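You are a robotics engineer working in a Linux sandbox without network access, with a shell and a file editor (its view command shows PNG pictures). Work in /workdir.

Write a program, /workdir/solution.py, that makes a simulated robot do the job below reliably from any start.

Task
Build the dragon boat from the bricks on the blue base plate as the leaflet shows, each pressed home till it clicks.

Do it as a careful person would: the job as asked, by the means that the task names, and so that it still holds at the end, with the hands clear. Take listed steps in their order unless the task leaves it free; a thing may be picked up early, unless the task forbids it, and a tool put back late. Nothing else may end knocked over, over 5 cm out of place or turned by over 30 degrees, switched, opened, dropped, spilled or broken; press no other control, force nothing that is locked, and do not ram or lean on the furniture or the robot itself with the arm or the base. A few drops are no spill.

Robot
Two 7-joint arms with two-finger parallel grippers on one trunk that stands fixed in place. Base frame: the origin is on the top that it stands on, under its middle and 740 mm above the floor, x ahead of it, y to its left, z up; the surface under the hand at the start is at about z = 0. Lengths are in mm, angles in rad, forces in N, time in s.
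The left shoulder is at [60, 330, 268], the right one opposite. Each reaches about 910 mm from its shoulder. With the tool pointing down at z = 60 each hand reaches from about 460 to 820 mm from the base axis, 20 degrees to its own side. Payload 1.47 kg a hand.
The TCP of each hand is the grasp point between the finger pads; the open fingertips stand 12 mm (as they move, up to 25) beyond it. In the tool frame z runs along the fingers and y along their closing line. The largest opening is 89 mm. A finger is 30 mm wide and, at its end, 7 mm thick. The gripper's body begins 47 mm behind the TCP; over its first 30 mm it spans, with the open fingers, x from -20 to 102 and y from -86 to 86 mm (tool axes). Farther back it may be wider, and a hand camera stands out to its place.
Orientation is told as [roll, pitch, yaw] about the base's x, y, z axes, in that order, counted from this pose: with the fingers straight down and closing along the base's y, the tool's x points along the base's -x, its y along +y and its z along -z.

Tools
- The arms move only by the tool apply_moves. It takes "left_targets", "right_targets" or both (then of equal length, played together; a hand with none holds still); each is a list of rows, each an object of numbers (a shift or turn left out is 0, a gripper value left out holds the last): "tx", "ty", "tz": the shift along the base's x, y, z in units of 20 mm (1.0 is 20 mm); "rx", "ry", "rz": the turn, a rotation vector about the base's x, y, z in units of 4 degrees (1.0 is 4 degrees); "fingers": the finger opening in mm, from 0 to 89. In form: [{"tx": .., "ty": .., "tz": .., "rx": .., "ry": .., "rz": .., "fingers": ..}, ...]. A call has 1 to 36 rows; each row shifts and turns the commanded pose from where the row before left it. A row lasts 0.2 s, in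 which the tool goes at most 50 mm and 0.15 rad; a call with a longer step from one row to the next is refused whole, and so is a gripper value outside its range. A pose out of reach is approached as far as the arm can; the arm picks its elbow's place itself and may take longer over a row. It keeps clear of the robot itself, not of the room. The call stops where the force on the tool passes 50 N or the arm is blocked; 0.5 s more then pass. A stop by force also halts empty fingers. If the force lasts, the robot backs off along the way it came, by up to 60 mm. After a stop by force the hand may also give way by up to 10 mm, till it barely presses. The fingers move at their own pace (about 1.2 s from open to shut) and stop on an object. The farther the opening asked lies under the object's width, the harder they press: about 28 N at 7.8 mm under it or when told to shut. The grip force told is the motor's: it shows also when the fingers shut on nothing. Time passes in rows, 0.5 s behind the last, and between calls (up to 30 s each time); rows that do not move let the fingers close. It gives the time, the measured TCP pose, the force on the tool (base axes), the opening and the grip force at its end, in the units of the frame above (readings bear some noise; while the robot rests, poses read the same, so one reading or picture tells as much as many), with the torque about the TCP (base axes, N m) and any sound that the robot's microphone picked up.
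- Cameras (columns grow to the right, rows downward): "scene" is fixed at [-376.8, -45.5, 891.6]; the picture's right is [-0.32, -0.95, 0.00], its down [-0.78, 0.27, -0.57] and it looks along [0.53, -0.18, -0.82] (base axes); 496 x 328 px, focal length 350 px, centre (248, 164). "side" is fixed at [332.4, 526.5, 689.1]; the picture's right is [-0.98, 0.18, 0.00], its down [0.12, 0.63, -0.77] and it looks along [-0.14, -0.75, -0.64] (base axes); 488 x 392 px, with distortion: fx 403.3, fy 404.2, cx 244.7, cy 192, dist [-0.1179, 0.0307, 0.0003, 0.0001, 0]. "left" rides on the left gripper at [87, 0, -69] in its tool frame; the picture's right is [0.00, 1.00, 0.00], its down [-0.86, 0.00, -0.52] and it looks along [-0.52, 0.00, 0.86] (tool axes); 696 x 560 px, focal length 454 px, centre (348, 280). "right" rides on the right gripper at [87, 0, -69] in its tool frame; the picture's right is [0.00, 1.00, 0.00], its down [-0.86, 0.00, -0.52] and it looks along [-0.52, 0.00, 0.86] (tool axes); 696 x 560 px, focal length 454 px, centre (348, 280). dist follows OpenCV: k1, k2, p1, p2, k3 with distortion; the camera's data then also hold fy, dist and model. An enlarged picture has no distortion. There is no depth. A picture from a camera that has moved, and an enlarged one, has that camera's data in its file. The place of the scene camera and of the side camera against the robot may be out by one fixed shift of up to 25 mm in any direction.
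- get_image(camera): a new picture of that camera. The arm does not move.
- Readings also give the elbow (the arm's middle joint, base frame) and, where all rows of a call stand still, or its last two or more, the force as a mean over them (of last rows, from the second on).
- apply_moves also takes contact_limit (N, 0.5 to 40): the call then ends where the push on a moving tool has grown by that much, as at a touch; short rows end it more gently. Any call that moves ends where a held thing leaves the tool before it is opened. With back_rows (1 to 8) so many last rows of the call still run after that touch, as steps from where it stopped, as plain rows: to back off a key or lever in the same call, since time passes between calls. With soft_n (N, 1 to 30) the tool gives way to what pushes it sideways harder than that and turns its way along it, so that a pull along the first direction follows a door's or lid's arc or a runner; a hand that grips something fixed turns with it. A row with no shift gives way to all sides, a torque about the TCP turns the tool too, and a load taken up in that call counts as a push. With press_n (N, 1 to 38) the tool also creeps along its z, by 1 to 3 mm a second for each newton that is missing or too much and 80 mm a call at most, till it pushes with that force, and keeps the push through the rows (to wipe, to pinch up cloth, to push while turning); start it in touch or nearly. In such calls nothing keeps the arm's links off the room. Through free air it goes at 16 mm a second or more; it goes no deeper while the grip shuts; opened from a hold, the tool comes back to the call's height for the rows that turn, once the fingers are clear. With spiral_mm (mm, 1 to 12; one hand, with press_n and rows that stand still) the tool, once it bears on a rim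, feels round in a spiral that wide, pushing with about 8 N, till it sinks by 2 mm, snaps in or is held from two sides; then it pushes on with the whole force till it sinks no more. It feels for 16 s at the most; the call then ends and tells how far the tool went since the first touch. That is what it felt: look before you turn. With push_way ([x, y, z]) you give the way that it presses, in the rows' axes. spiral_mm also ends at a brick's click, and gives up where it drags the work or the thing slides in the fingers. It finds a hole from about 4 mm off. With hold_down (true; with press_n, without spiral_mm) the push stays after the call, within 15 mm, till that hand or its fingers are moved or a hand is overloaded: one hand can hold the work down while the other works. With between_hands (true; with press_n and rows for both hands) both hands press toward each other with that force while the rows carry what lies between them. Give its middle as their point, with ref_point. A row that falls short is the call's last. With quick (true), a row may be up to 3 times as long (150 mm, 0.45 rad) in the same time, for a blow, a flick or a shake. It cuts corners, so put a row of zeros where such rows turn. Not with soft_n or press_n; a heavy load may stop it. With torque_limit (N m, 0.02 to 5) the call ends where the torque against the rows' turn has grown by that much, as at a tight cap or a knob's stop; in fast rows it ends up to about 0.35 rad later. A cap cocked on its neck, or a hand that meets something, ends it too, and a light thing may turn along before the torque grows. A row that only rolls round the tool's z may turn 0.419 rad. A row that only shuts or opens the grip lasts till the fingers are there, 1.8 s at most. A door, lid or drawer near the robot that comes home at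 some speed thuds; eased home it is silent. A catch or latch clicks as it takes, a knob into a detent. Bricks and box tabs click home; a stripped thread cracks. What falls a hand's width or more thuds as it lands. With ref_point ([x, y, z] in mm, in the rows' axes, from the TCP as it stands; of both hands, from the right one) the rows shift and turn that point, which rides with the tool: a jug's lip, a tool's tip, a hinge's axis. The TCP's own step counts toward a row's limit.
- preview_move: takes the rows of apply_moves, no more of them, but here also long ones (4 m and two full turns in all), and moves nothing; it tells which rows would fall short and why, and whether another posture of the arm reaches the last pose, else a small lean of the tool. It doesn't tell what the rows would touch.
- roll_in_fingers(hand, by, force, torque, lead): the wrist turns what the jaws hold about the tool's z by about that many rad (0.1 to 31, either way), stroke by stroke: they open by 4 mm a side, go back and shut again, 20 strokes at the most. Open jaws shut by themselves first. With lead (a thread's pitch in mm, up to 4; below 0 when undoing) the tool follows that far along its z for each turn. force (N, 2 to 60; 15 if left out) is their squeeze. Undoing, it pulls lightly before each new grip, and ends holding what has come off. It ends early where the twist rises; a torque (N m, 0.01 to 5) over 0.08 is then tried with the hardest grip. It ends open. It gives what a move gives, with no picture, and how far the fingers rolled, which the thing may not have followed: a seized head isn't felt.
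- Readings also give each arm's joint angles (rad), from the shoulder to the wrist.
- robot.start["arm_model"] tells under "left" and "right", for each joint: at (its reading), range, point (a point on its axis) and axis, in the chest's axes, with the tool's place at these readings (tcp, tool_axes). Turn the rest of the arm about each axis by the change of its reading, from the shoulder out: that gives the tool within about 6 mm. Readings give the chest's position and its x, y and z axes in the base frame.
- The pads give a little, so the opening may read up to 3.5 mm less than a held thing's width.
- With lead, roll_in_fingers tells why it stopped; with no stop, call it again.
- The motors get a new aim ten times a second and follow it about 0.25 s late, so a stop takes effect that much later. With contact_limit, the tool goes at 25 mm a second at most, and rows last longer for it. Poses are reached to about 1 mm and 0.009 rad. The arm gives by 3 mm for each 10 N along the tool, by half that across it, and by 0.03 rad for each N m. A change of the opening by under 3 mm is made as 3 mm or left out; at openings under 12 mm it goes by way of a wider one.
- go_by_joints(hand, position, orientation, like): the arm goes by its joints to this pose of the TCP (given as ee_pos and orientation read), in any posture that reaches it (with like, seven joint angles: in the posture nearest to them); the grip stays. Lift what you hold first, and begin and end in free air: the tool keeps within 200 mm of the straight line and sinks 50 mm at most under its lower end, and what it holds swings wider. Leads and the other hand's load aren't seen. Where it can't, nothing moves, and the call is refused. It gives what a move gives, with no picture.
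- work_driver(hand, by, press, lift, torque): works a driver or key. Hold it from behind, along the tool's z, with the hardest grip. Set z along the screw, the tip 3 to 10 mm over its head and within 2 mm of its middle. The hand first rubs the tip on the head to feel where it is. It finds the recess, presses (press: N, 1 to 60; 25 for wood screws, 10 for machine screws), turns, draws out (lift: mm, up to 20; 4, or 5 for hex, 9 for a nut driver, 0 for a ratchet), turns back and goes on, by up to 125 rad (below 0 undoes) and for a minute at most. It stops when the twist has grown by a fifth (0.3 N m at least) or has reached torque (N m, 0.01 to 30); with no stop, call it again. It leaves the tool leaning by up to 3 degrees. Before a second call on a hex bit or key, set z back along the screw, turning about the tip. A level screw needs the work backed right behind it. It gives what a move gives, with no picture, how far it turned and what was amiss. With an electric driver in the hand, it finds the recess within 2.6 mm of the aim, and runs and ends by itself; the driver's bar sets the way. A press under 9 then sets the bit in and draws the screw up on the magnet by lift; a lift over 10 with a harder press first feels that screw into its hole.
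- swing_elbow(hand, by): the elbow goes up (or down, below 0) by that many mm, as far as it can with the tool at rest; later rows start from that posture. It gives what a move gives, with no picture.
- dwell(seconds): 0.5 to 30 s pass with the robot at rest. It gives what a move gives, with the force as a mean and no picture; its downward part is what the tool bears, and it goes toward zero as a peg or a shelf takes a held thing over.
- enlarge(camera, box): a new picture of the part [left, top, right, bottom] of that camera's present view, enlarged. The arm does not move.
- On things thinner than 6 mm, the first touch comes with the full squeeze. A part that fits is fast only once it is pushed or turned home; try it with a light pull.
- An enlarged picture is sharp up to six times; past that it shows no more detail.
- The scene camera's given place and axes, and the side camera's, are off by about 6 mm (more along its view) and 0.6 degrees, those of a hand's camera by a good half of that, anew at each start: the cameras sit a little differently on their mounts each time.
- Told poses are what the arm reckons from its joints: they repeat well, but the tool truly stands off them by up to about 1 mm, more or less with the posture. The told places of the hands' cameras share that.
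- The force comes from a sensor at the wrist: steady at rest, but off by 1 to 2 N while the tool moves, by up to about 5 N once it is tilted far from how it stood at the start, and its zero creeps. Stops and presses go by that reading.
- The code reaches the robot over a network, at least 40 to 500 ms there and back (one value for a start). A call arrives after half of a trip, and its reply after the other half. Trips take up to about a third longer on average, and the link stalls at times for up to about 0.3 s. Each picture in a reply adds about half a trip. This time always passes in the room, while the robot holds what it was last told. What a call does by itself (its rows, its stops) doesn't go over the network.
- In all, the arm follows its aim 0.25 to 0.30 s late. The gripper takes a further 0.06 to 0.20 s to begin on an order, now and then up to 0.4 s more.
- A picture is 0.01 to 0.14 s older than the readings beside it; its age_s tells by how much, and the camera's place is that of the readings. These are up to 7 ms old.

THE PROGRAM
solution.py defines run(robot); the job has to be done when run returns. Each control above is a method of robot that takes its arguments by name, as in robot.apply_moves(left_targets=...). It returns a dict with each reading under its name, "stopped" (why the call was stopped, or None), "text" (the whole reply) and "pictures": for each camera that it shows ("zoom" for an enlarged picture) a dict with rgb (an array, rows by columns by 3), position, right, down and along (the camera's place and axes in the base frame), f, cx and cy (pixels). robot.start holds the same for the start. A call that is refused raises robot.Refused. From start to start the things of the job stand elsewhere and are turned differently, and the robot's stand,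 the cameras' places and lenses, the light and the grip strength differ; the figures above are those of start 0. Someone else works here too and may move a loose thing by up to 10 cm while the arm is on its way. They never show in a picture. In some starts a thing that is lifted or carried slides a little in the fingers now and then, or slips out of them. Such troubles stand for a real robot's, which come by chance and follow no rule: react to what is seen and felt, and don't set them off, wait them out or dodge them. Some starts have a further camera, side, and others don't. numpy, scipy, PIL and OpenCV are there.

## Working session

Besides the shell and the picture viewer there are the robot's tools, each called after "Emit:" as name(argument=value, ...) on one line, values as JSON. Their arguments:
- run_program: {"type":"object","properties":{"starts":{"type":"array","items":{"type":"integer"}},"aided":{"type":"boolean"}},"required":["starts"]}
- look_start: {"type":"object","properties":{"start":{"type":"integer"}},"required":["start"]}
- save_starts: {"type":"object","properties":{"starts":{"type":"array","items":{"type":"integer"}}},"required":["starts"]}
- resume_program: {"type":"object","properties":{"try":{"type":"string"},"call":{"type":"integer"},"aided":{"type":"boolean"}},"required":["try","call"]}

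Start 0 reads:
time_s: 0.0
left_ee_pos: [384.2, -77.3, 325.0]
left_orientation: [-0.002, 0.0, 0.002]
left_ft_force: [0.0, 0.0, 0.0]
left_ft_torque: [0.0, 0.0, 0.0]
left_opening: 88.8
left_gripper_force: 0.0
left_joint angles: [0.881, 0.143, 0.019, 1.59, -0.002, 1.407, -2.239]
left_elbow: [119.0, 256.8, 551.0]
right_ee_pos: [549.5, -330.2, 215.9]
right_orientation: [0.002, 0.0, 0.0]
right_ft_force: [0.0, 0.0, 0.0]
right_ft_torque: [0.0, 0.0, 0.0]
right_opening: 88.8
right_gripper_force: 0.0
right_joint angles: [1.822, -0.611, -1.576, 1.948, -0.644, 1.26, -2.672]
right_elbow: [152.9, -479.9, 507.9]
chest position: [-0.1, -0.0, 268.1]
chest axes: [[1.0, 0.0, 0.0], [0.0, 1.0, 0.0], [0.0, 0.0, 1.0]]
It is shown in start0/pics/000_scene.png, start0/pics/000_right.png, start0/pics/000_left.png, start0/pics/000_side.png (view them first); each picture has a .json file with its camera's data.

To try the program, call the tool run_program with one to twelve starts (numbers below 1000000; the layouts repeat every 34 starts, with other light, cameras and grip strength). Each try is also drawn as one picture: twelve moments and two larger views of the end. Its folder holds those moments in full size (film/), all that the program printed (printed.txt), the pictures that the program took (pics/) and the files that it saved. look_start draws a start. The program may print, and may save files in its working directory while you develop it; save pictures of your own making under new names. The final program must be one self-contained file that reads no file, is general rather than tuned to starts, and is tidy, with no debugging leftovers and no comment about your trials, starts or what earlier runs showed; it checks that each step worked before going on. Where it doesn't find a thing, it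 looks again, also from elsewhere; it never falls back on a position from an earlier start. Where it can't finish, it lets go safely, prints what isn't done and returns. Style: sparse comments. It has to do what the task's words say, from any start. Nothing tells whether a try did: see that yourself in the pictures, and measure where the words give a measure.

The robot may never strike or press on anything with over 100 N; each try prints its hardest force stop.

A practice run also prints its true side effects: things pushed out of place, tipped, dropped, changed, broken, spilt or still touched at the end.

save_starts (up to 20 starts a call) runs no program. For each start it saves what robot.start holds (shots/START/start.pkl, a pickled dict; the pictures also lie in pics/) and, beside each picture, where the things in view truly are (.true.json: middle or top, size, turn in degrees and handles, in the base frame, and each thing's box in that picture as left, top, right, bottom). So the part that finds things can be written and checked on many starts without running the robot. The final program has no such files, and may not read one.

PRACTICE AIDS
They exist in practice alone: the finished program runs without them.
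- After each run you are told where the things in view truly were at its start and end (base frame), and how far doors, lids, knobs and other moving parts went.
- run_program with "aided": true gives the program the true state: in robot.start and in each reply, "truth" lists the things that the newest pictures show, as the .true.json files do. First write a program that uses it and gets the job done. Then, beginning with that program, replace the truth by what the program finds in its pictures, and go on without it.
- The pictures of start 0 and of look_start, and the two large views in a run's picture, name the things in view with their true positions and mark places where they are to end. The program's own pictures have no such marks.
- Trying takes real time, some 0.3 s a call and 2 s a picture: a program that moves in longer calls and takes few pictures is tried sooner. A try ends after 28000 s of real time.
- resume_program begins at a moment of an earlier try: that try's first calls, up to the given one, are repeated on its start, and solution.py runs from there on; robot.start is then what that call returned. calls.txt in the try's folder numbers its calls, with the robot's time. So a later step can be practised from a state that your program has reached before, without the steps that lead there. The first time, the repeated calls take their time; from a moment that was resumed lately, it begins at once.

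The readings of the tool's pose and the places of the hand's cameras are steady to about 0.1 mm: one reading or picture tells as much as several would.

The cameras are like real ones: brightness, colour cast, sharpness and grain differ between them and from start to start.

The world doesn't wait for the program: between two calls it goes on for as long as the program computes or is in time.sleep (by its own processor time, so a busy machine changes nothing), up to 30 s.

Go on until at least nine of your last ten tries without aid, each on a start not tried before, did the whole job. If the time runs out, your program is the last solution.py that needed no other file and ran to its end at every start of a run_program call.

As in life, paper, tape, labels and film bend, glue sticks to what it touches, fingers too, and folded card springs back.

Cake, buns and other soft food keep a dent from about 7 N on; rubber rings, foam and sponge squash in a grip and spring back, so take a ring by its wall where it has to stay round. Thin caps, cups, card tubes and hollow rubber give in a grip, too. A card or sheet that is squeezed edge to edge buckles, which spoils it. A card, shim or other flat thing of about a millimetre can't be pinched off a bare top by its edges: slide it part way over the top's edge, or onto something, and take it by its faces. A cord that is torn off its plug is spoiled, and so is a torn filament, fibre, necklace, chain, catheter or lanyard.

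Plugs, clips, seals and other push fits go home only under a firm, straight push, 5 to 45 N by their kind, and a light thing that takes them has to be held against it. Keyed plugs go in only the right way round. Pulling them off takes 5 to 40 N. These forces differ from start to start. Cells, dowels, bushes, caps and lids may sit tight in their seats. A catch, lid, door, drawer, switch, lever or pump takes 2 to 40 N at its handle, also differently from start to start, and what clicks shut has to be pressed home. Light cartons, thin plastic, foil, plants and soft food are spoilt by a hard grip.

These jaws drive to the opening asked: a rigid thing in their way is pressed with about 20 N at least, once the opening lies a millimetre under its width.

```bash
cd /workdir; ls -laR . | head -50; cat start0/pics/*.json; nproc; free -g; python3 -c "import cv2, scipy, numpy; print(cv2.__version__, scipy.__version__, numpy.__version__)"
```

```text
.:
total 16
drwxr-xr-x  4 agent agent 4096 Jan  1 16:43 .
drwxr-xr-x 22 root  root  4096 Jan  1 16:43 ..
drwxr-xr-x  2 agent agent 4096 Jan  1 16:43 pics
drwxr-xr-x  3 agent agent 4096 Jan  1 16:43 start0

./pics:
total 8
drwxr-xr-x 2 agent agent 4096 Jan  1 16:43 .
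drwxr-xr-x 4 agent agent 4096 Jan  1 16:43 ..

./start0:
total 12
drwxr-xr-x 3 agent agent 4096 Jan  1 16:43 .
drwxr-xr-x 4 agent agent 4096 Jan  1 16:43 ..
drwxr-xr-x 2 agent agent 4096 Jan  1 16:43 pics

./start0/pics:
total 1536
drwxr-xr-x 2 agent agent   4096 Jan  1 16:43 .
drwxr-xr-x 3 agent agent   4096 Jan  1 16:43 ..
-rw-r--r-- 1 agent agent    193 Jan  1  1970 000_left.json
-rw-r--r-- 1 agent agent 535767 Jan  1  1970 000_left.png
-rw-r--r-- 1 agent agent    192 Jan  1  1970 000_right.json
-rw-r--r-- 1 agent agent 435861 Jan  1  1970 000_right.png
-rw-r--r-- 1 agent agent    197 Jan  1  1970 000_scene.json
-rw-r--r-- 1 agent agent 240553 Jan  1  1970 000_scene.png
-rw-r--r-- 1 agent agent    273 Jan  1  1970 000_side.json
-rw-r--r-- 1 agent agent 329316 Jan  1  1970 000_side.png
{"position": [296.7, -77.3, 393.9], "right": [-0.0007, 1.0, -0.0003], "down": [0.8551, 0.0008, 0.5184], "along": [0.5184, 0.0002, -0.8551], "f": 454.3, "cx": 348.0, "cy": 280.0, "age_s": 0.037}{"position": [462.3, -330.4, 284.8], "right": [0.0002, 1.0, 0.0034], "down": [0.8555, -0.002, 0.5179], "along": [0.5179, 0.0029, -0.8554], "f": 454.3, "cx": 348.0, "cy": 280.0, "age_s": 0.048}{"position": [-376.8, -45.5, 891.6], "right": [-0.3246, -0.9459, 0.0], "down": [-0.7802, 0.2677, -0.5653], "along": [0.5347, -0.1835, -0.8249], "f": 350.4, "cx": 248.0, "cy": 164.0, "age_s": 0.039}{"position": [332.4, 526.5, 689.1], "right": [-0.9829, 0.1841, 0.0], "down": [0.1186, 0.6329, -0.7651], "along": [-0.1409, -0.7521, -0.6439], "f": 403.3, "cx": 244.7, "cy": 192.0, "fy": 404.2, "dist": [-0.1179, 0.0307, 0.0003, 0.0001, 0], "model": "radial", "age_s": 0.022}2
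               total        used        free      shared  buff/cache   available
Mem:               3           0           3           0           0           3
Swap:              0           0           0
4.12.0 1.16.1 2.3.5
```

View /workdir/start0/pics/000_scene.png

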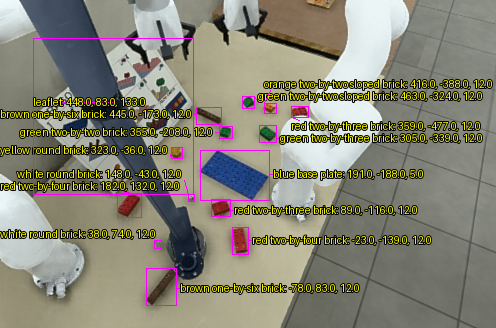

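View /workdir/start0/pics/000_right.png

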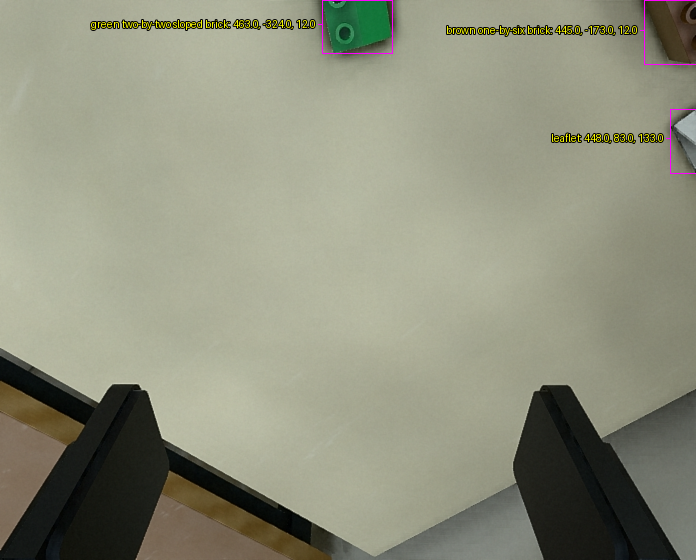

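View /workdir/start0/pics/000_left.png

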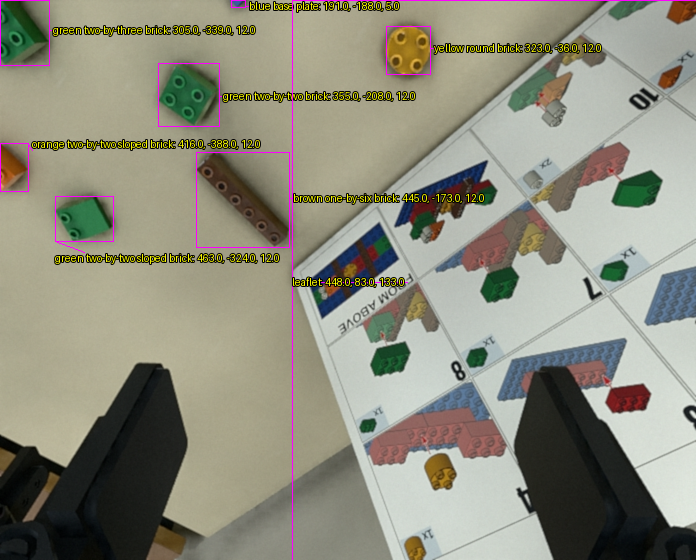

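View /workdir/start0/pics/000_side.png

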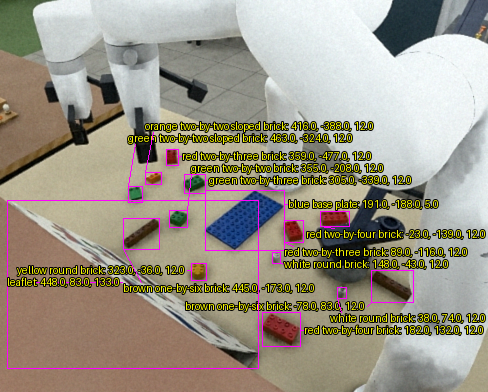

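Emit:
save_starts(starts=[0,1,2,3,4,5,6,7,8,9,10,11,12,13,14,15,16,17,18,19])

```text
shots/0: start.pkl, pics/000_scene.true.json, pics/000_right.true.json, pics/000_left.true.json, pics/000_side.true.json
shots/1: start.pkl, pics/000_scene.true.json, pics/000_right.true.json, pics/000_left.true.json, pics/000_side.true.json
shots/2: start.pkl, pics/000_scene.true.json, pics/000_right.true.json, pics/000_left.true.json, pics/000_side.true.json
shots/3: start.pkl, pics/000_scene.true.json, pics/000_right.true.json, pics/000_left.true.json, pics/000_side.true.json
shots/4: start.pkl, pics/000_scene.true.json, pics/000_right.true.json, pics/000_left.true.json, pics/000_side.true.json
shots/5: start.pkl, pics/000_scene.true.json, pics/000_right.true.json, pics/000_left.true.json, pics/000_side.true.json
shots/6: start.pkl, pics/000_scene.true.json, pics/000_right.true.json, pics/000_left.true.json, pics/000_side.true.json
shots/7: start.pkl, pics/000_scene.true.json, pics/000_right.true.json, pics/000_left.true.json, pics/000_side.true.json
shots/8: start.pkl, pics/000_scene.true.json, pics/000_right.true.json, pics/000_left.true.json, pics/000_side.true.json
shots/9: start.pkl, pics/000_scene.true.json, pics/000_right.true.json, pics/000_left.true.json, pics/000_side.true.json
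shots/10: start.pkl, pics/000_scene.true.json, pics/000_right.true.json, pics/000_left.true.json, pics/000_side.true.json
shots/11: start.pkl, pics/000_scene.true.json, pics/000_right.true.json, pics/000_left.true.json, pics/000_side.true.json
shots/12: start.pkl, pics/000_scene.true.json, pics/000_right.true.json, pics/000_left.true.json, pics/000_side.true.json
shots/13: start.pkl, pics/000_scene.true.json, pics/000_right.true.json, pics/000_left.true.json, pics/000_side.true.json
shots/14: start.pkl, pics/000_scene.true.json, pics/000_right.true.json, pics/000_left.true.json, pics/000_side.true.json
shots/15: start.pkl, pics/000_scene.true.json, pics/000_right.true.json, pics/000_left.true.json, pics/000_side.true.json
shots/16: start.pkl, pics/000_scene.true.json, pics/000_right.true.json, pics/000_left.true.json, pics/000_side.true.json
shots/17: start.pkl, pics/000_scene.true.json, pics/000_right.true.json, pics/000_left.true.json, pics/000_side.true.json
shots/18: start.pkl, pics/000_scene.true.json, pics/000_right.true.json, pics/000_left.true.json, pics/000_side.true.json
shots/19: start.pkl, pics/000_scene.true.json, pics/000_right.true.json, pics/000_left.true.json, pics/000_side.true.json
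```

Emit:
look_start(start=1)

```text
time_s: 0.0
left_ee_pos: [366.3, 283.3, 307.7]
left_orientation: [-0.002, -0.002, 0.002]
left_ft_force: [0.0, 0.0, 0.0]
left_ft_torque: [0.0, 0.0, 0.0]
left_opening: 88.8
left_gripper_force: 0.1
left_joint angles: [1.11, -0.806, -0.658, 2.311, -0.457, 1.522, -2.501]
left_elbow: [6.9, 508.2, 500.8]
right_ee_pos: [388.4, -50.0, 313.1]
right_orientation: [0.0, 0.0, 0.0]
right_ft_force: [0.0, 0.0, 0.0]
right_ft_torque: [0.0, 0.0, 0.0]
right_opening: 88.8
right_gripper_force: 0.1
right_joint angles: [0.632, -0.162, 0.068, 1.972, 0.01, 1.332, -2.445]
right_elbow: [61.0, -325.0, 566.1]
chest position: [-0.2, -0.2, 268.0]
chest axes: [[1.0, 0.0, 0.0], [0.0, 1.0, 0.0], [0.0, 0.0, 1.0]]
pictures: runs/002_start1/pics/000_scene.png, runs/002_start1/pics/000_right.png, runs/002_start1/pics/000_left.png, runs/002_start1/pics/000_side.png
```

```bash
cd /workdir; ls -R shots/0 runs; cat shots/0/pics/000_scene.true.json; echo; python3 -c "
import pickle
s=pickle.load(open('shots/0/start.pkl','rb'))
for k,v in s.items():
    if k=='pictures':
        for c,p in v.items(): print(c,{a:(b if a!='rgb' else b.shape) for a,b in p.items()})
    else: print(k,v)
"
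```

```text
runs:
002_start1

runs/002_start1:
pics

runs/002_start1/pics:
000_left.json
000_left.png
000_right.json
000_right.png
000_scene.json
000_scene.png
000_side.json
000_side.png

shots/0:
pics
start.pkl

shots/0/pics:
000_left.json
000_left.png
000_left.true.json
000_right.json
000_right.png
000_right.true.json
000_scene.json
000_scene.png
000_scene.true.json
000_side.json
000_side.png
000_side.true.json
{"time_s": 0.0, "things": [{"name": "blue base plate", "centre": [191.0, -188.0, 5.0], "size": [192.0, 96.0, 11.0], "yaw": -140.0, "tilt": 0, "foot_top_z": [0.0, 11.0], "box": [200, 150, 269, 200]}, {"name": "red two-by-four brick", "centre": [182.0, 132.0, 12.0], "size": [64.0, 32.0, 23.0], "yaw": -43.0, "tilt": 0, "foot_top_z": [0.0, 23.0], "box": [117, 193, 141, 217]}, {"name": "red two-by-four brick", "centre": [-23.0, -139.0, 12.0], "size": [64.0, 32.0, 23.0], "yaw": -8.0, "tilt": 0, "foot_top_z": [0.0, 23.0], "box": [232, 227, 248, 254]}, {"name": "red two-by-three brick", "centre": [359.0, -477.0, 12.0], "size": [48.0, 32.0, 23.0], "yaw": 87.0, "tilt": 0, "foot_top_z": [0.0, 23.0], "box": [291, 106, 308, 117]}, {"name": "red two-by-three brick", "centre": [89.0, -116.0, 12.0], "size": [48.0, 32.0, 23.0], "yaw": -87.0, "tilt": 0, "foot_top_z": [0.0, 23.0], "box": [211, 199, 230, 216]}, {"name": "yellow round brick", "centre": [323.0, -36.0, 12.0], "size": [32.0, 32.0, 23.0], "yaw": -100.0, "tilt": 0, "foot_top_z": [0.0, 23.0], "box": [171, 147, 182, 158]}, {"name": "brown one-by-six brick", "centre": [445.0, -173.0, 12.0], "size": [96.0, 16.0, 23.0], "yaw": 40.0, "tilt": 0, "foot_top_z": [0.0, 23.0], "box": [196, 107, 221, 124]}, {"name": "brown one-by-six brick", "centre": [-78.0, 83.0, 12.0], "size": [96.0, 16.0, 23.0], "yaw": 128.0, "tilt": 0, "foot_top_z":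 [0.0, 23.0], "box": [146, 268, 176, 305]}, {"name": "green two-by-two sloped brick", "centre": [463.0, -324.0, 12.0], "size": [32.0, 32.0, 23.0], "yaw": 103.0, "tilt": 0, "foot_top_z": [0.0, 23.0], "box": [242, 96, 254, 108]}, {"name": "green two-by-two brick", "centre": [355.0, -208.0, 12.0], "size": [32.0, 32.0, 23.0], "yaw": 53.0, "tilt": 0, "foot_top_z": [0.0, 23.0], "box": [219, 126, 232, 138]}, {"name": "green two-by-three brick", "centre": [305.0, -339.0, 12.0], "size": [48.0, 32.0, 23.0], "yaw": 27.0, "tilt": 0, "foot_top_z": [0.0, 23.0], "box": [259, 125, 276, 142]}, {"name": "orange two-by-two sloped brick", "centre": [416.0, -388.0, 12.0], "size": [32.0, 32.0, 23.0], "yaw": -55.0, "tilt": 0, "foot_top_z": [0.0, 23.0], "box": [264, 103, 276, 113]}, {"name": "white round brick", "centre": [148.0, -43.0, 12.0], "size": [16.0, 16.0, 23.0], "yaw": -70.0, "tilt": 0, "foot_top_z": [0.0, 23.0], "box": [188, 194, 194, 201]}, {"name": "white round brick", "centre": [38.0, 74.0, 12.0], "size": [16.0, 16.0, 23.0], "yaw": -65.0, "tilt": 0, "foot_top_z": [0.0, 23.0], "box": [154, 240, 161, 248]}, {"name": "leaflet", "centre": [448.0, 83.0, 133.0], "size": [420.0, 193.0, 265.0], "yaw": -47.0, "tilt": 0, "foot_top_z": [0.0, 265.0], "box": [33, 38, 193, 194]}]}
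stopped None
text time_s: 0.0
left_ee_pos: [384.2, -77.3, 325.0]
left_orientation: [-0.002, 0.0, 0.002]
left_ft_force: [0.0, 0.0, 0.0]
left_ft_torque: [0.0, 0.0, 0.0]
left_opening: 88.8
left_gripper_force: 0.0
left_joint angles: [0.881, 0.143, 0.019, 1.59, -0.002, 1.407, -2.239]
left_elbow: [119.0, 256.8, 551.0]
right_ee_pos: [549.5, -330.2, 215.9]
right_orientation: [0.002, 0.0, 0.0]
right_ft_force: [0.0, 0.0, 0.0]
right_ft_torque: [0.0, 0.0, 0.0]
right_opening: 88.8
right_gripper_force: 0.0
right_joint angles: [1.822, -0.611, -1.576, 1.948, -0.644, 1.26, -2.672]
right_elbow: [152.9, -479.9, 507.9]
chest position: [-0.1, -0.0, 268.1]
chest axes: [[1.0, 0.0, 0.0], [0.0, 1.0, 0.0], [0.0, 0.0, 1.0]]
time_s 0.0
left_ee_pos [384.2, -77.3, 325.0]
left_orientation [-0.002, 0.0, 0.002]
left_ft_force [0.0, 0.0, 0.0]
left_ft_torque [0.0, 0.0, 0.0]
left_opening 88.8
left_gripper_force 0.0
left_joint angles [0.881, 0.143, 0.019, 1.59, -0.002, 1.407, -2.239]
left_elbow [119.0, 256.8, 551.0]
right_ee_pos [549.5, -330.2, 215.9]
right_orientation [0.002, 0.0, 0.0]
right_ft_force [0.0, 0.0, 0.0]
right_ft_torque [0.0, 0.0, 0.0]
right_opening 88.8
right_gripper_force 0.0
right_joint angles [1.822, -0.611, -1.576, 1.948, -0.644, 1.26, -2.672]
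right_elbow [152.9, -479.9, 507.9]
chest position [-0.1, -0.0, 268.1]
chest axes [[1.0, 0.0, 0.0], [0.0, 1.0, 0.0], [0.0, 0.0, 1.0]]
scene {'position': array([-376.8,  -45.5,  891.6]), 'right': array([-0.3246, -0.9459,  0.    ]), 'down': array([-0.7802,  0.2677, -0.5653]), 'along': array([ 0.5347, -0.1835, -0.8249]), 'f': 350.4, 'cx': 248.0, 'cy': 164.0, 'age_s': 0.039, 'rgb': (328, 496, 3)}
right {'position': array([ 462.3, -330.4,  284.8]), 'right': array([2.0e-04, 1.0e+00, 3.4e-03]), 'down': array([ 0.8555, -0.002 ,  0.5179]), 'along': array([ 0.5179,  0.0029, -0.8554]), 'f': 454.3, 'cx': 348.0, 'cy': 280.0, 'age_s': 0.048, 'rgb': (560, 696, 3)}
left {'position': array([296.7, -77.3, 393.9]), 'right': array([-7.e-04,  1.e+00, -3.e-04]), 'down': array([8.551e-01, 8.000e-04, 5.184e-01]), 'along': array([ 5.184e-01,  2.000e-04, -8.551e-01]), 'f': 454.3, 'cx': 348.0, 'cy': 280.0, 'age_s': 0.037, 'rgb': (560, 696, 3)}
side {'position': array([332.4, 526.5, 689.1]), 'right': array([-0.9829,  0.1841,  0.    ]), 'down': array([ 0.1186,  0.6329, -0.7651]), 'along': array([-0.1409, -0.7521, -0.6439]), 'f': 403.3, 'cx': 244.7, 'cy': 192.0, 'fy': 404.2, 'dist': array([-1.179e-01,  3.070e-02,  3.000e-04,  1.000e-04,  0.000e+00]), 'model': 'radial', 'age_s': 0.022, 'rgb': (392, 488, 3)}
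arm_model {'left': {'at': [0.88157, 0.14329, 0.01885, 1.59034, -0.00244, 1.40639, -2.23978], 'range': [[-3.05433, 3.05433], [-2.02458, 2.05949], [-3.05433, 3.05433], [-0.05236, 3.15905], [-3.05433, 3.05433], [-1.65806, 3.10669], [-3.05433, 3.05433]], 'point': [[60.0, 330.0, 0.0], [60.0, 330.0, 0.0], [86.6, 297.7, 290.0], [118.9, 257.0, 282.5], [336.7, -17.6, 303.5], [336.7, -17.6, 303.5], [384.0, -77.3, 206.6]], 'axis': [[0.0, 0.0, -1.0], [0.7717, 0.6359, 0.0], [-0.0908, 0.1102, -0.9898], [0.7835, 0.6214, -0.0027], [-0.6129, 0.7734, 0.1621], [0.7837, 0.6211, -0.0003], [-0.0007, 0.0014, 1.0]], 'slides': [False, False, False, False, False, False, False], 'tcp': [384.1, -77.5, 56.8], 'tool_axes': [[-1.0, -0.0012, -0.0007], [-0.0011, 1.0, -0.0015], [0.0007, -0.0014, -1.0]]}, 'right': {'at': [1.82282, -0.61052, -1.5769, 1.94709, -0.64403, 1.26048, -2.67192], 'range': [[-3.05433, 3.05433], [-2.02458, 2.05949], [-3.05433, 3.05433], [-0.05236, 3.15905], [-3.05433, 3.05433], [-1.65806, 3.10669], [-3.05433, 3.05433]], 'point': [[60.0, -330.0, 0.0], [60.0, -330.0, 0.0], [101.9, -492.7, 240.1], [152.8, -479.9, 239.9], [481.6, -365.1, 194.6], [481.6, -365.1, 194.6], [549.4, -330.5, 97.7]], 'axis': [[0.0, 0.0, 1.0], [-0.9684, -0.2493, 0.0], [0.143, -0.5552, 0.8193], [-0.1984, 0.7949, 0.5733], [0.8492, 0.4315, -0.3043], [-0.4524, 0.8918, 0.0018], [0.0002, 0.0021, -1.0]], 'slides': [False, False, False, False, False, False, False], 'tcp': [549.4, -330.2, -52.1], 'tool_axes': [[-1.0, 0.0001, -0.0002], [0.0001, 1.0, 0.0021], [0.0002, 0.0021, -1.0]]}}
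```

View /workdir/runs/002_start1/pics/000_scene.png

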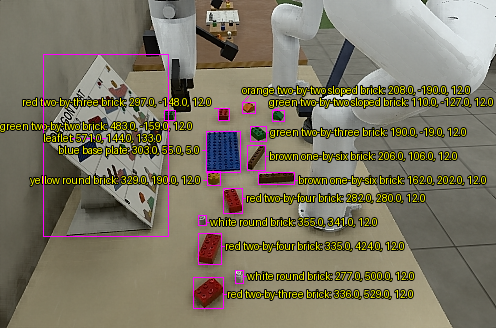

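Emit:
save_starts(starts=[20,21,22,23,24,25,26,27,28,29,30,31,32,33,34,35,36,37,38,39])

```text
shots/20: start.pkl, pics/000_scene.true.json, pics/000_right.true.json, pics/000_left.true.json, pics/000_side.true.json
shots/21: start.pkl, pics/000_scene.true.json, pics/000_right.true.json, pics/000_left.true.json, pics/000_side.true.json
shots/22: start.pkl, pics/000_scene.true.json, pics/000_right.true.json, pics/000_left.true.json, pics/000_side.true.json
shots/23: start.pkl, pics/000_scene.true.json, pics/000_right.true.json, pics/000_left.true.json, pics/000_side.true.json
shots/24: start.pkl, pics/000_scene.true.json, pics/000_right.true.json, pics/000_left.true.json, pics/000_side.true.json
start 25: the simulator could not run this start; take another
shots/26: start.pkl, pics/000_scene.true.json, pics/000_right.true.json, pics/000_left.true.json, pics/000_side.true.json
shots/27: start.pkl, pics/000_scene.true.json, pics/000_right.true.json, pics/000_left.true.json, pics/000_side.true.json
shots/28: start.pkl, pics/000_scene.true.json, pics/000_right.true.json, pics/000_left.true.json, pics/000_side.true.json
shots/29: start.pkl, pics/000_scene.true.json, pics/000_right.true.json, pics/000_left.true.json, pics/000_side.true.json
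shots/30: start.pkl, pics/000_scene.true.json, pics/000_right.true.json, pics/000_left.true.json, pics/000_side.true.json
shots/31: start.pkl, pics/000_scene.true.json, pics/000_right.true.json, pics/000_left.true.json, pics/000_side.true.json
shots/32: start.pkl, pics/000_scene.true.json, pics/000_right.true.json, pics/000_left.true.json, pics/000_side.true.json
shots/33: start.pkl, pics/000_scene.true.json, pics/000_right.true.json, pics/000_left.true.json, pics/000_side.true.json
shots/34: start.pkl, pics/000_scene.true.json, pics/000_right.true.json, pics/000_left.true.json, pics/000_side.true.json
shots/35: start.pkl, pics/000_scene.true.json, pics/000_right.true.json, pics/000_left.true.json, pics/000_side.true.json
shots/36: start.pkl, pics/000_scene.true.json, pics/000_right.true.json, pics/000_left.true.json, pics/000_side.true.json
shots/37: start.pkl, pics/000_scene.true.json, pics/000_right.true.json, pics/000_left.true.json, pics/000_side.true.json
shots/38: start.pkl, pics/000_scene.true.json, pics/000_right.true.json, pics/000_left.true.json, pics/000_side.true.json
shots/39: start.pkl, pics/000_scene.true.json, pics/000_right.true.json, pics/000_left.true.json, pics/000_side.true.json
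```

```bash
cd /workdir; cat > ov.py <<'E'
import pickle,json,glob,os,numpy as np,cv2
def truth(s):
    th={}
    out=[]
    for f in glob.glob(f'shots/{s}/pics/*.true.json'):
        for t in json.load(open(f))['things']:
            k=(t['name'],tuple(t['centre']))
            th[k]=t
    return list(th.values())
if __name__=='__main__':
  for s in range(40):
    if not os.path.exists(f'shots/{s}/start.pkl'): continue
    st=pickle.load(open(f'shots/{s}/start.pkl','rb'))
    T=truth(s)
    p=[t for t in T if 'plate' in t['name']]
    l=[t for t in T if 'leaflet' in t['name']]
    b=[t for t in T if 'brick' in t['name']]
    o=[t['name'] for t in T if t not in p+l+b]
    c=np.array([t['centre'] for t in b])
    print(s,list(st['pictures']),'plate',[(t['centre'],t['yaw'],t['size']) for t in p],'leaf',[(t['centre'],t['yaw'],t['size']) for t in l],len(b),c.min(0),c.max(0),o)
    print('    ',st['left_ee_pos'],st['right_ee_pos'],st['chest position'],st['pictures']['scene']['position'],st['pictures']['scene']['rgb'].shape,st['pictures']['left']['rgb'].shape,st['pictures']['left']['f'], st['arm_model']['left']['point'][0])
E
python3 ov.py
python3 - <<'E'
import pickle,os,numpy as np,cv2
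ims=[]
for s in range(36):
    if not os.path.exists(f'shots/{s}/start.pkl'): continue
    st=pickle.load(open(f'shots/{s}/start.pkl','rb'))
    im=cv2.resize(st['pictures']['scene']['rgb'][...,::-1],(496,328))
    im=im.copy();cv2.putText(im,str(s),(5,25),0,0.9,(0,255,255),2)
    ims.append(im)
ims.append(ims[0]*0)
for k in range(3):
    g=ims[k*12:k*12+12]
    cv2.imwrite(f'pics/ov{k}.png',np.vstack([np.hstack(g[i*4:i*4+4]) for i in range(3)]))
E
```

```text
0 ['scene', 'right', 'left', 'side'] plate [([191.0, -188.0, 5.0], -140.0, [192.0, 96.0, 11.0])] leaf [([448.0, 83.0, 133.0], -47.0, [420.0, 193.0, 265.0])] 13 [ -78. -477.   12.] [463. 132.  12.] []
     [384.2, -77.3, 325.0] [549.5, -330.2, 215.9] [-0.1, -0.0, 268.1] [-376.8  -45.5  891.6] (328, 496, 3) (560, 696, 3) 454.3 [60.0, 330.0, 0.0]
1 ['scene', 'right', 'left', 'side'] plate [([303.0, 55.0, 5.0], -90.0, [192.0, 96.0, 11.0])] leaf [([571.0, 144.0, 133.0], -89.0, [420.0, 193.0, 265.0])] 13 [ 110. -190.   12.] [483. 529.  12.] []
     [366.3, 283.3, 307.7] [388.4, -50.0, 313.1] [-0.2, -0.2, 268.0] [287.7 920.8 617.1] (328, 496, 3) (560, 696, 3) 454.3 [60.0, 330.0, 0.0]
2 ['scene', 'right', 'left', 'side'] plate [([327.0, -247.0, 5.0], -131.0, [192.0, 96.0, 11.0])] leaf [([511.0, -8.0, 133.0], -50.0, [420.0, 193.0, 265.0])] 13 [ -44. -631.   12.] [665. 176.  12.] []
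     [462.7, -11.1, 250.8] [349.0, -523.3, 308.8] [-0.1, 0.0, 268.0] [1246.6 -802.4  838.7] (328, 496, 3) (560, 696, 3) 454.3 [60.0, 330.0, 0.0]
3 ['scene', 'right', 'left', 'side'] plate [([248.0, -290.0, 5.0], 179.0, [192.0, 96.0, 11.0])] leaf [([558.0, -260.0, 133.0], -89.0, [420.0, 193.0, 265.0])] 13 [  74. -658.   12.] [516. 195.  12.] []
     [461.6, -17.8, 317.7] [68.3, -730.7, 319.7] [0.0, -0.1, 268.1] [ 459.1 -882.8  859.8] (328, 496, 3) (560, 696, 3) 454.3 [60.0, 330.0, 0.0]
4 ['scene', 'right', 'left', 'side'] plate [([328.0, 37.0, 5.0], -125.0, [192.0, 96.0, 11.0])] leaf [([546.0, 35.0, 133.0], -93.0, [420.0, 193.0, 265.0])] 13 [  44. -261.   12.] [401. 406.  12.] []
     [381.3, 89.9, 302.8] [410.7, -212.9, 317.5] [0.1, 0.0, 268.0] [384.9 647.9 789.4] (328, 496, 3) (560, 696, 3) 454.3 [60.0, 330.0, 0.0]
5 ['scene', 'right', 'left', 'side'] plate [([289.0, 0.0, 5.0], -97.0, [192.0, 96.0, 11.0])] leaf [([547.0, 125.0, 133.0], -92.0, [420.0, 193.0, 265.0])] 13 [  57. -313.   12.] [393. 610.  12.] []
     [379.7, 95.4, 323.8] [430.0, -170.6, 300.6] [-0.1, 0.0, 268.1] [502.8 722.2 907.7] (328, 496, 3) (560, 696, 3) 454.3 [60.0, 330.0, 0.0]
6 ['scene', 'right', 'left', 'side'] plate [([287.0, 25.0, 5.0], -89.0, [192.0, 96.0, 11.0])] leaf [([537.0, -17.0, 133.0], -89.0, [420.0, 193.0, 265.0])] 13 [ 134. -422.   12.] [352. 408.  12.] []
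     [454.1, 86.9, 247.4] [399.0, -234.2, 270.0] [-0.0, -0.0, 267.8] [-191.5 -378.4  891.3] (328, 496, 3) (560, 696, 3) 454.3 [60.0, 330.0, 0.0]
7 ['scene', 'right', 'left', 'side'] plate [([187.0, -229.0, 5.0], -38.0, [192.0, 96.0, 11.0])] leaf [([467.0, 49.0, 133.0], -42.0, [420.0, 193.0, 265.0])] 13 [-137. -582.   12.] [608. 213.  12.] []
     [458.5, -60.4, 244.9] [379.9, -487.7, 331.4] [-0.2, -0.0, 268.2] [-901.6  -71.6  779.9] (328, 496, 3) (560, 696, 3) 454.3 [60.0, 330.0, 0.0]
8 ['scene', 'right', 'left', 'side'] plate [([355.0, -21.0, 5.0], 126.0, [192.0, 96.0, 11.0])] leaf [([586.0, -58.0, 133.0], -90.0, [420.0, 193.0, 265.0])] 13 [ 114. -528.   12.] [526. 257.  12.] []
     [489.9, 44.0, 340.7] [425.0, -371.5, 309.4] [-0.2, 0.2, 268.2] [523.4 479.1 734.8] (328, 496, 3) (560, 696, 3) 454.3 [60.0, 330.0, 0.0]
9 ['scene', 'right', 'left', 'side'] plate [([319.0, 118.0, 5.0], 94.0, [192.0, 96.0, 11.0])] leaf [([555.0, 71.0, 133.0], -84.0, [420.0, 193.0, 265.0])] 13 [  22. -242.   12.] [399. 615.  12.] []
     [455.5, 396.1, 242.4] [387.8, -55.0, 317.3] [0.1, -0.0, 268.0] [859.  201.4 787. ] (328, 496, 3) (560, 696, 3) 454.3 [60.0, 330.0, 0.0]
10 ['scene', 'right', 'left', 'side'] plate [([263.0, 217.0, 5.0], -124.0, [192.0, 96.0, 11.0])] leaf [([513.0, 289.0, 133.0], -87.0, [420.0, 193.0, 265.0])] 13 [  59. -244.   12.] [401. 676.  12.] []
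     [76.2, 729.8, 344.8] [462.8, 2.1, 274.2] [0.0, 0.1, 268.0] [742.7 844.6 682.9] (328, 496, 3) (560, 696, 3) 454.3 [60.0, 330.0, 0.0]
11 ['scene', 'right', 'left', 'side'] plate [([337.0, 30.0, 5.0], -54.0, [192.0, 96.0, 11.0])] leaf [([584.0, 250.0, 133.0], -90.0, [420.0, 193.0, 265.0])] 13 [ 165. -223.   12.] [436. 545.  12.] []
     [68.6, 731.2, 257.4] [462.2, 29.4, 259.9] [-0.2, 0.0, 268.0] [657.4 890.4 694.3] (328, 496, 3) (560, 696, 3) 454.3 [60.0, 330.0, 0.0]
12 ['scene', 'right', 'left', 'side'] plate [([455.0, 166.0, 5.0], 58.0, [192.0, 96.0, 11.0])] leaf [([590.0, -24.0, 133.0], -135.0, [420.0, 193.0, 265.0])] 13 [  21. -119.   12.] [620. 515.  12.] []
     [459.3, 437.0, 344.9] [461.2, 31.1, 339.4] [0.0, 0.0, 268.1] [805.4 485.8 822.6] (328, 496, 3) (560, 696, 3) 454.3 [60.0, 330.0, 0.0]
13 ['scene', 'right', 'left', 'side'] plate [([304.0, 142.0, 5.0], 83.0, [192.0, 96.0, 11.0])] leaf [([568.0, 13.0, 133.0], -95.0, [420.0, 193.0, 265.0])] 13 [ 154. -378.   12.] [520. 467.  12.] []
     [431.4, 168.2, 305.1] [425.5, -267.4, 301.8] [0.2, -0.1, 268.1] [ 87.9 771.7 703.5] (328, 496, 3) (560, 696, 3) 454.3 [60.0, 330.0, 0.0]
14 ['scene', 'right', 'left', 'side'] plate [([259.0, 80.0, 5.0], 2.0, [192.0, 96.0, 11.0])] leaf [([546.0, 57.0, 133.0], -89.0, [420.0, 193.0, 265.0])] 13 [  29. -257.   12.] [463. 539.  12.] []
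     [396.8, 238.0, 307.4] [384.8, -75.0, 334.3] [0.0, 0.1, 268.0] [1020.2   45.5 1114.1] (328, 496, 3) (560, 696, 3) 454.3 [60.0, 330.0, 0.0]
15 ['scene', 'right', 'left', 'side'] plate [([161.0, 21.0, 5.0], -172.0, [192.0, 96.0, 11.0])] leaf [([519.0, -85.0, 133.0], -86.0, [420.0, 193.0, 265.0])] 13 [  -4. -499.   12.] [352. 270.  12.] []
     [462.9, -1.6, 343.8] [351.3, -451.9, 344.6] [-0.0, 0.0, 267.7] [ 763.8 -617.8  670.2] (328, 496, 3) (560, 696, 3) 454.3 [60.0, 330.0, 0.0]
16 ['scene', 'right', 'left', 'side'] plate [([322.0, -412.0, 5.0], 117.0, [192.0, 96.0, 11.0])] leaf [([533.0, 53.0, 133.0], -41.0, [420.0, 193.0, 265.0])] 13 [  79. -364.   12.] [578. 155.  12.] []
     [462.2, -24.3, 327.0] [403.9, -498.1, 316.1] [0.1, -0.0, 268.0] [ 677.5 -751.2  665.8] (328, 496, 3) (560, 696, 3) 454.3 [60.0, 330.0, 0.0]
17 ['scene', 'right', 'left', 'side'] plate [([428.0, -279.0, 5.0], 57.0, [192.0, 96.0, 11.0])] leaf [([446.0, 67.0, 133.0], -51.0, [420.0, 193.0, 265.0])] 13 [  15. -531.   12.] [636.  77.  12.] []
     [388.3, -54.0, 310.4] [357.8, -376.5, 326.0] [-0.1, -0.0, 267.9] [  359.9 -1024.1   648.8] (328, 496, 3) (560, 696, 3) 454.3 [60.0, 330.0, 0.0]
18 ['scene', 'right', 'left', 'side'] plate [([356.0, -101.0, 5.0], 129.0, [192.0, 96.0, 11.0])] leaf [([519.0, 24.0, 133.0], -45.0, [420.0, 193.0, 265.0])] 12 [   3. -559.   12.] [598.  32.  12.] []
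     [453.8, -91.4, 292.0] [347.8, -536.9, 345.5] [0.1, -0.1, 268.1] [ 553.  -952.5  608.8] (328, 496, 3) (560, 696, 3) 454.3 [60.0, 330.0, 0.0]
19 ['scene', 'right', 'left', 'side'] plate [([443.0, 137.0, 5.0], -111.0, [192.0, 96.0, 11.0])] leaf [([596.0, -4.0, 133.0], -135.0, [420.0, 193.0, 265.0])] 13 [  47. -135.   12.] [731. 511.  12.] []
     [470.2, 400.4, 264.5] [462.9, -8.8, 309.9] [-0.1, -0.2, 268.1] [1251.1   26.7 1061.3] (328, 496, 3) (560, 696, 3) 454.3 [60.0, 330.0, 0.0]
20 ['scene', 'right', 'left', 'side'] plate [([286.0, -172.0, 5.0], 46.0, [192.0, 96.0, 11.0])] leaf [([571.0, -29.0, 133.0], -45.0, [420.0, 193.0, 265.0])] 13 [ -29. -574.   12.] [626. 169.  12.] []
     [456.9, -73.0, 240.4] [389.8, -508.4, 281.9] [0.1, -0.2, 268.0] [ 915.7 -614.   789.9] (328, 496, 3) (560, 696, 3) 454.3 [60.0, 330.0, 0.0]
21 ['scene', 'right', 'left', 'side'] plate [([275.0, -68.0, 5.0], -41.0, [192.0, 96.0, 11.0])] leaf [([493.0, 43.0, 133.0], -46.0, [420.0, 193.0, 265.0])] 13 [ -97. -384.   12.] [492. 198.  12.] []
     [533.8, -13.5, 264.7] [341.8, -430.7, 345.2] [0.0, 0.0, 268.0] [  327.9 -1159.    818.4] (328, 496, 3) (560, 696, 3) 454.3 [60.0, 330.0, 0.0]
22 ['scene', 'right', 'left', 'side'] plate [([447.0, 196.0, 5.0], -51.0, [192.0, 96.0, 11.0])] leaf [([601.0, 23.0, 133.0], -134.0, [420.0, 193.0, 265.0])] 13 [ 33. -31.  12.] [653. 570.  12.] []
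     [375.1, 519.6, 297.6] [387.2, 59.6, 318.1] [0.1, 0.2, 268.0] [1113.6  293.7 1100.1] (328, 496, 3) (560, 696, 3) 454.3 [60.0, 330.0, 0.0]
23 ['scene', 'right', 'left', 'side'] plate [([334.0, -75.0, 5.0], 32.0, [192.0, 96.0, 11.0])] leaf [([580.0, -51.0, 133.0], -90.0, [420.0, 193.0, 265.0])] 13 [  28. -292.   12.] [446. 390.  12.] []
     [387.8, 50.6, 307.8] [442.9, -463.3, 265.8] [-0.0, 0.0, 268.0] [650.9 631.4 649.9] (328, 496, 3) (560, 696, 3) 454.3 [60.0, 330.0, 0.0]
24 ['scene', 'right', 'left', 'side'] plate [([285.0, 30.0, 5.0], 68.0, [192.0, 96.0, 11.0])] leaf [([561.0, 66.0, 133.0], -86.0, [420.0, 193.0, 265.0])] 13 [ 116. -363.   12.] [409. 530.  12.] ['bulb holder']
     [389.2, 44.6, 312.1] [247.6, -683.6, 269.1] [-0.1, -0.0, 268.0] [721.9 531.9 877.1] (328, 496, 3) (560, 696, 3) 454.3 [60.0, 330.0, 0.0]
26 ['scene', 'right', 'left', 'side'] plate [([351.0, 35.0, 5.0], 60.0, [192.0, 96.0, 11.0])] leaf [([583.0, -22.0, 133.0], -90.0, [420.0, 193.0, 265.0])] 13 [  51. -351.   12.] [461. 374.  12.] []
     [412.3, 210.6, 266.6] [415.3, -203.7, 292.9] [0.1, -0.2, 267.9] [305.5 772.8 671. ] (328, 496, 3) (560, 696, 3) 454.3 [60.0, 330.0, 0.0]
27 ['scene', 'right', 'left', 'side'] plate [([299.0, 148.0, 5.0], -90.0, [192.0, 96.0, 11.0])] leaf [([563.0, 191.0, 133.0], -89.0, [420.0, 193.0, 265.0])] 13 [  60. -292.   12.] [446. 512.  12.] []
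     [383.9, 259.0, 344.4] [389.1, -44.8, 331.8] [0.2, -0.0, 268.0] [ 41.6 874.5 606.2] (328, 496, 3) (560, 696, 3) 454.3 [60.0, 330.0, 0.0]
28 ['scene', 'right', 'left', 'side'] plate [([388.0, -187.0, 5.0], 40.0, [192.0, 96.0, 11.0])] leaf [([512.0, 13.0, 133.0], -44.0, [420.0, 193.0, 265.0])] 13 [  91. -533.   12.] [620. 161.  12.] []
     [516.6, -31.7, 252.1] [360.1, -394.4, 331.6] [0.2, -0.1, 268.1] [ 819.1 -578.9  877.9] (328, 496, 3) (560, 696, 3) 454.3 [60.0, 330.0, 0.0]
29 ['scene', 'right', 'left', 'side'] plate [([238.0, 37.0, 5.0], 0.0, [192.0, 96.0, 11.0])] leaf [([543.0, 71.0, 133.0], -84.0, [420.0, 193.0, 265.0])] 13 [ 106. -387.   12.] [440. 517.  12.] []
     [462.9, -6.0, 276.5] [432.5, -472.7, 239.3] [0.0, 0.2, 267.9] [730.2 646.9 764.3] (328, 496, 3) (560, 696, 3) 454.3 [60.0, 330.0, 0.0]
30 ['scene', 'right', 'left', 'side'] plate [([423.0, 188.0, 5.0], 127.0, [192.0, 96.0, 11.0])] leaf [([638.0, 82.0, 133.0], -132.0, [420.0, 193.0, 265.0])] 13 [-39. -96.  12.] [818. 403.  12.] []
     [385.2, 452.2, 318.1] [389.0, 40.1, 334.3] [0.0, 0.1, 267.8] [ 822.7 -253.5  898.9] (328, 496, 3) (560, 696, 3) 454.3 [60.0, 330.0, 0.0]
31 ['scene', 'right', 'left', 'side'] plate [([324.0, -184.0, 5.0], -43.0, [192.0, 96.0, 11.0])] leaf [([514.0, -5.0, 133.0], -48.0, [420.0, 193.0, 265.0])] 13 [  38. -556.   12.] [676.   0.  12.] []
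     [462.8, -4.5, 334.1] [374.9, -530.4, 344.1] [0.0, 0.0, 268.1] [-44.7 120.8 779.6] (328, 496, 3) (560, 696, 3) 454.3 [60.0, 330.0, 0.0]
32 ['scene', 'right', 'left', 'side'] plate [([307.0, 289.0, 5.0], -122.0, [192.0, 96.0, 11.0])] leaf [([584.0, 0.0, 133.0], -137.0, [420.0, 193.0, 265.0])] 13 [ 83. -26.  12.] [633. 484.  12.] []
     [364.6, 512.9, 345.1] [462.5, 6.6, 265.3] [0.2, -0.0, 268.0] [ 685.9 1268.6  809.6] (328, 496, 3) (560, 696, 3) 454.3 [60.0, 330.0, 0.0]
33 ['scene', 'right', 'left', 'side'] plate [([270.0, 18.0, 5.0], 85.0, [192.0, 96.0, 11.0])] leaf [([501.0, 204.0, 133.0], -83.0, [420.0, 193.0, 265.0])] 13 [  21. -390.   12.] [439. 538.  12.] []
     [442.2, 136.4, 245.4] [399.1, -233.9, 283.1] [-0.0, 0.1, 268.0] [295.6 880.  726.7] (328, 496, 3) (560, 696, 3) 454.3 [60.0, 330.0, 0.0]
34 ['scene', 'right', 'left', 'side'] plate [([191.0, -188.0, 5.0], -140.0, [192.0, 96.0, 11.0])] leaf [([448.0, 83.0, 133.0], -47.0, [420.0, 193.0, 265.0])] 13 [ -78. -477.   12.] [463. 132.  12.] []
     [462.7, -14.7, 278.5] [549.7, -329.4, 278.5] [-0.1, -0.1, 268.0] [-367.6 -104.8  914. ] (328, 496, 3) (560, 696, 3) 454.3 [60.0, 330.0, 0.0]
35 ['scene', 'right', 'left', 'side'] plate [([303.0, 55.0, 5.0], -90.0, [192.0, 96.0, 11.0])] leaf [([571.0, 144.0, 133.0], -89.0, [420.0, 193.0, 265.0])] 13 [ 110. -190.   12.] [483. 529.  12.] []
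     [447.7, 258.1, 283.3] [377.4, -105.8, 293.0] [0.0, 0.0, 268.1] [811.7 154.7 823.1] (328, 496, 3) (560, 696, 3) 454.3 [60.0, 330.0, 0.0]
36 ['scene', 'right', 'left', 'side'] plate [([327.0, -247.0, 5.0], -131.0, [192.0, 96.0, 11.0])] leaf [([511.0, -8.0, 133.0], -50.0, [420.0, 193.0, 265.0])] 13 [ -44. -631.   12.] [665. 176.  12.] []
     [462.3, -13.2, 245.3] [291.3, -452.4, 248.9] [0.1, 0.0, 268.0] [1022.4 -534.1  701.5] (328, 496, 3) (560, 696, 3) 454.3 [60.0, 330.0, 0.0]
37 ['scene', 'right', 'left', 'side'] plate [([248.0, -290.0, 5.0], 179.0, [192.0, 96.0, 11.0])] leaf [([558.0, -260.0, 133.0], -89.0, [420.0, 193.0, 265.0])] 13 [  74. -658.   12.] [516. 195.  12.] []
     [390.0, -35.5, 292.3] [68.4, -730.5, 283.0] [-0.0, -0.0, 268.0] [ 360.9 -987.3  777. ] (328, 496, 3) (560, 696, 3) 454.3 [60.0, 330.0, 0.0]
38 ['scene', 'right', 'left', 'side'] plate [([328.0, 37.0, 5.0], -125.0, [192.0, 96.0, 11.0])] leaf [([546.0, 35.0, 133.0], -93.0, [420.0, 193.0, 265.0])] 13 [  44. -261.   12.] [401. 406.  12.] []
     [453.8, 91.0, 249.1] [527.6, -271.7, 237.3] [0.1, 0.2, 268.0] [359.8 803.8 598. ] (328, 496, 3) (560, 696, 3) 454.3 [60.0, 330.0, 0.0]
39 ['scene', 'right', 'left', 'side'] plate [([289.0, 0.0, 5.0], -97.0, [192.0, 96.0, 11.0])] leaf [([547.0, 125.0, 133.0], -92.0, [420.0, 193.0, 265.0])] 13 [  57. -313.   12.] [393. 610.  12.] []
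     [431.4, 167.6, 286.2] [411.4, -212.3, 275.9] [0.0, -0.1, 268.1] [ 236.3 1196.4  985.6] (328, 496, 3) (560, 696, 3) 454.3 [60.0, 330.0, 0.0]
```

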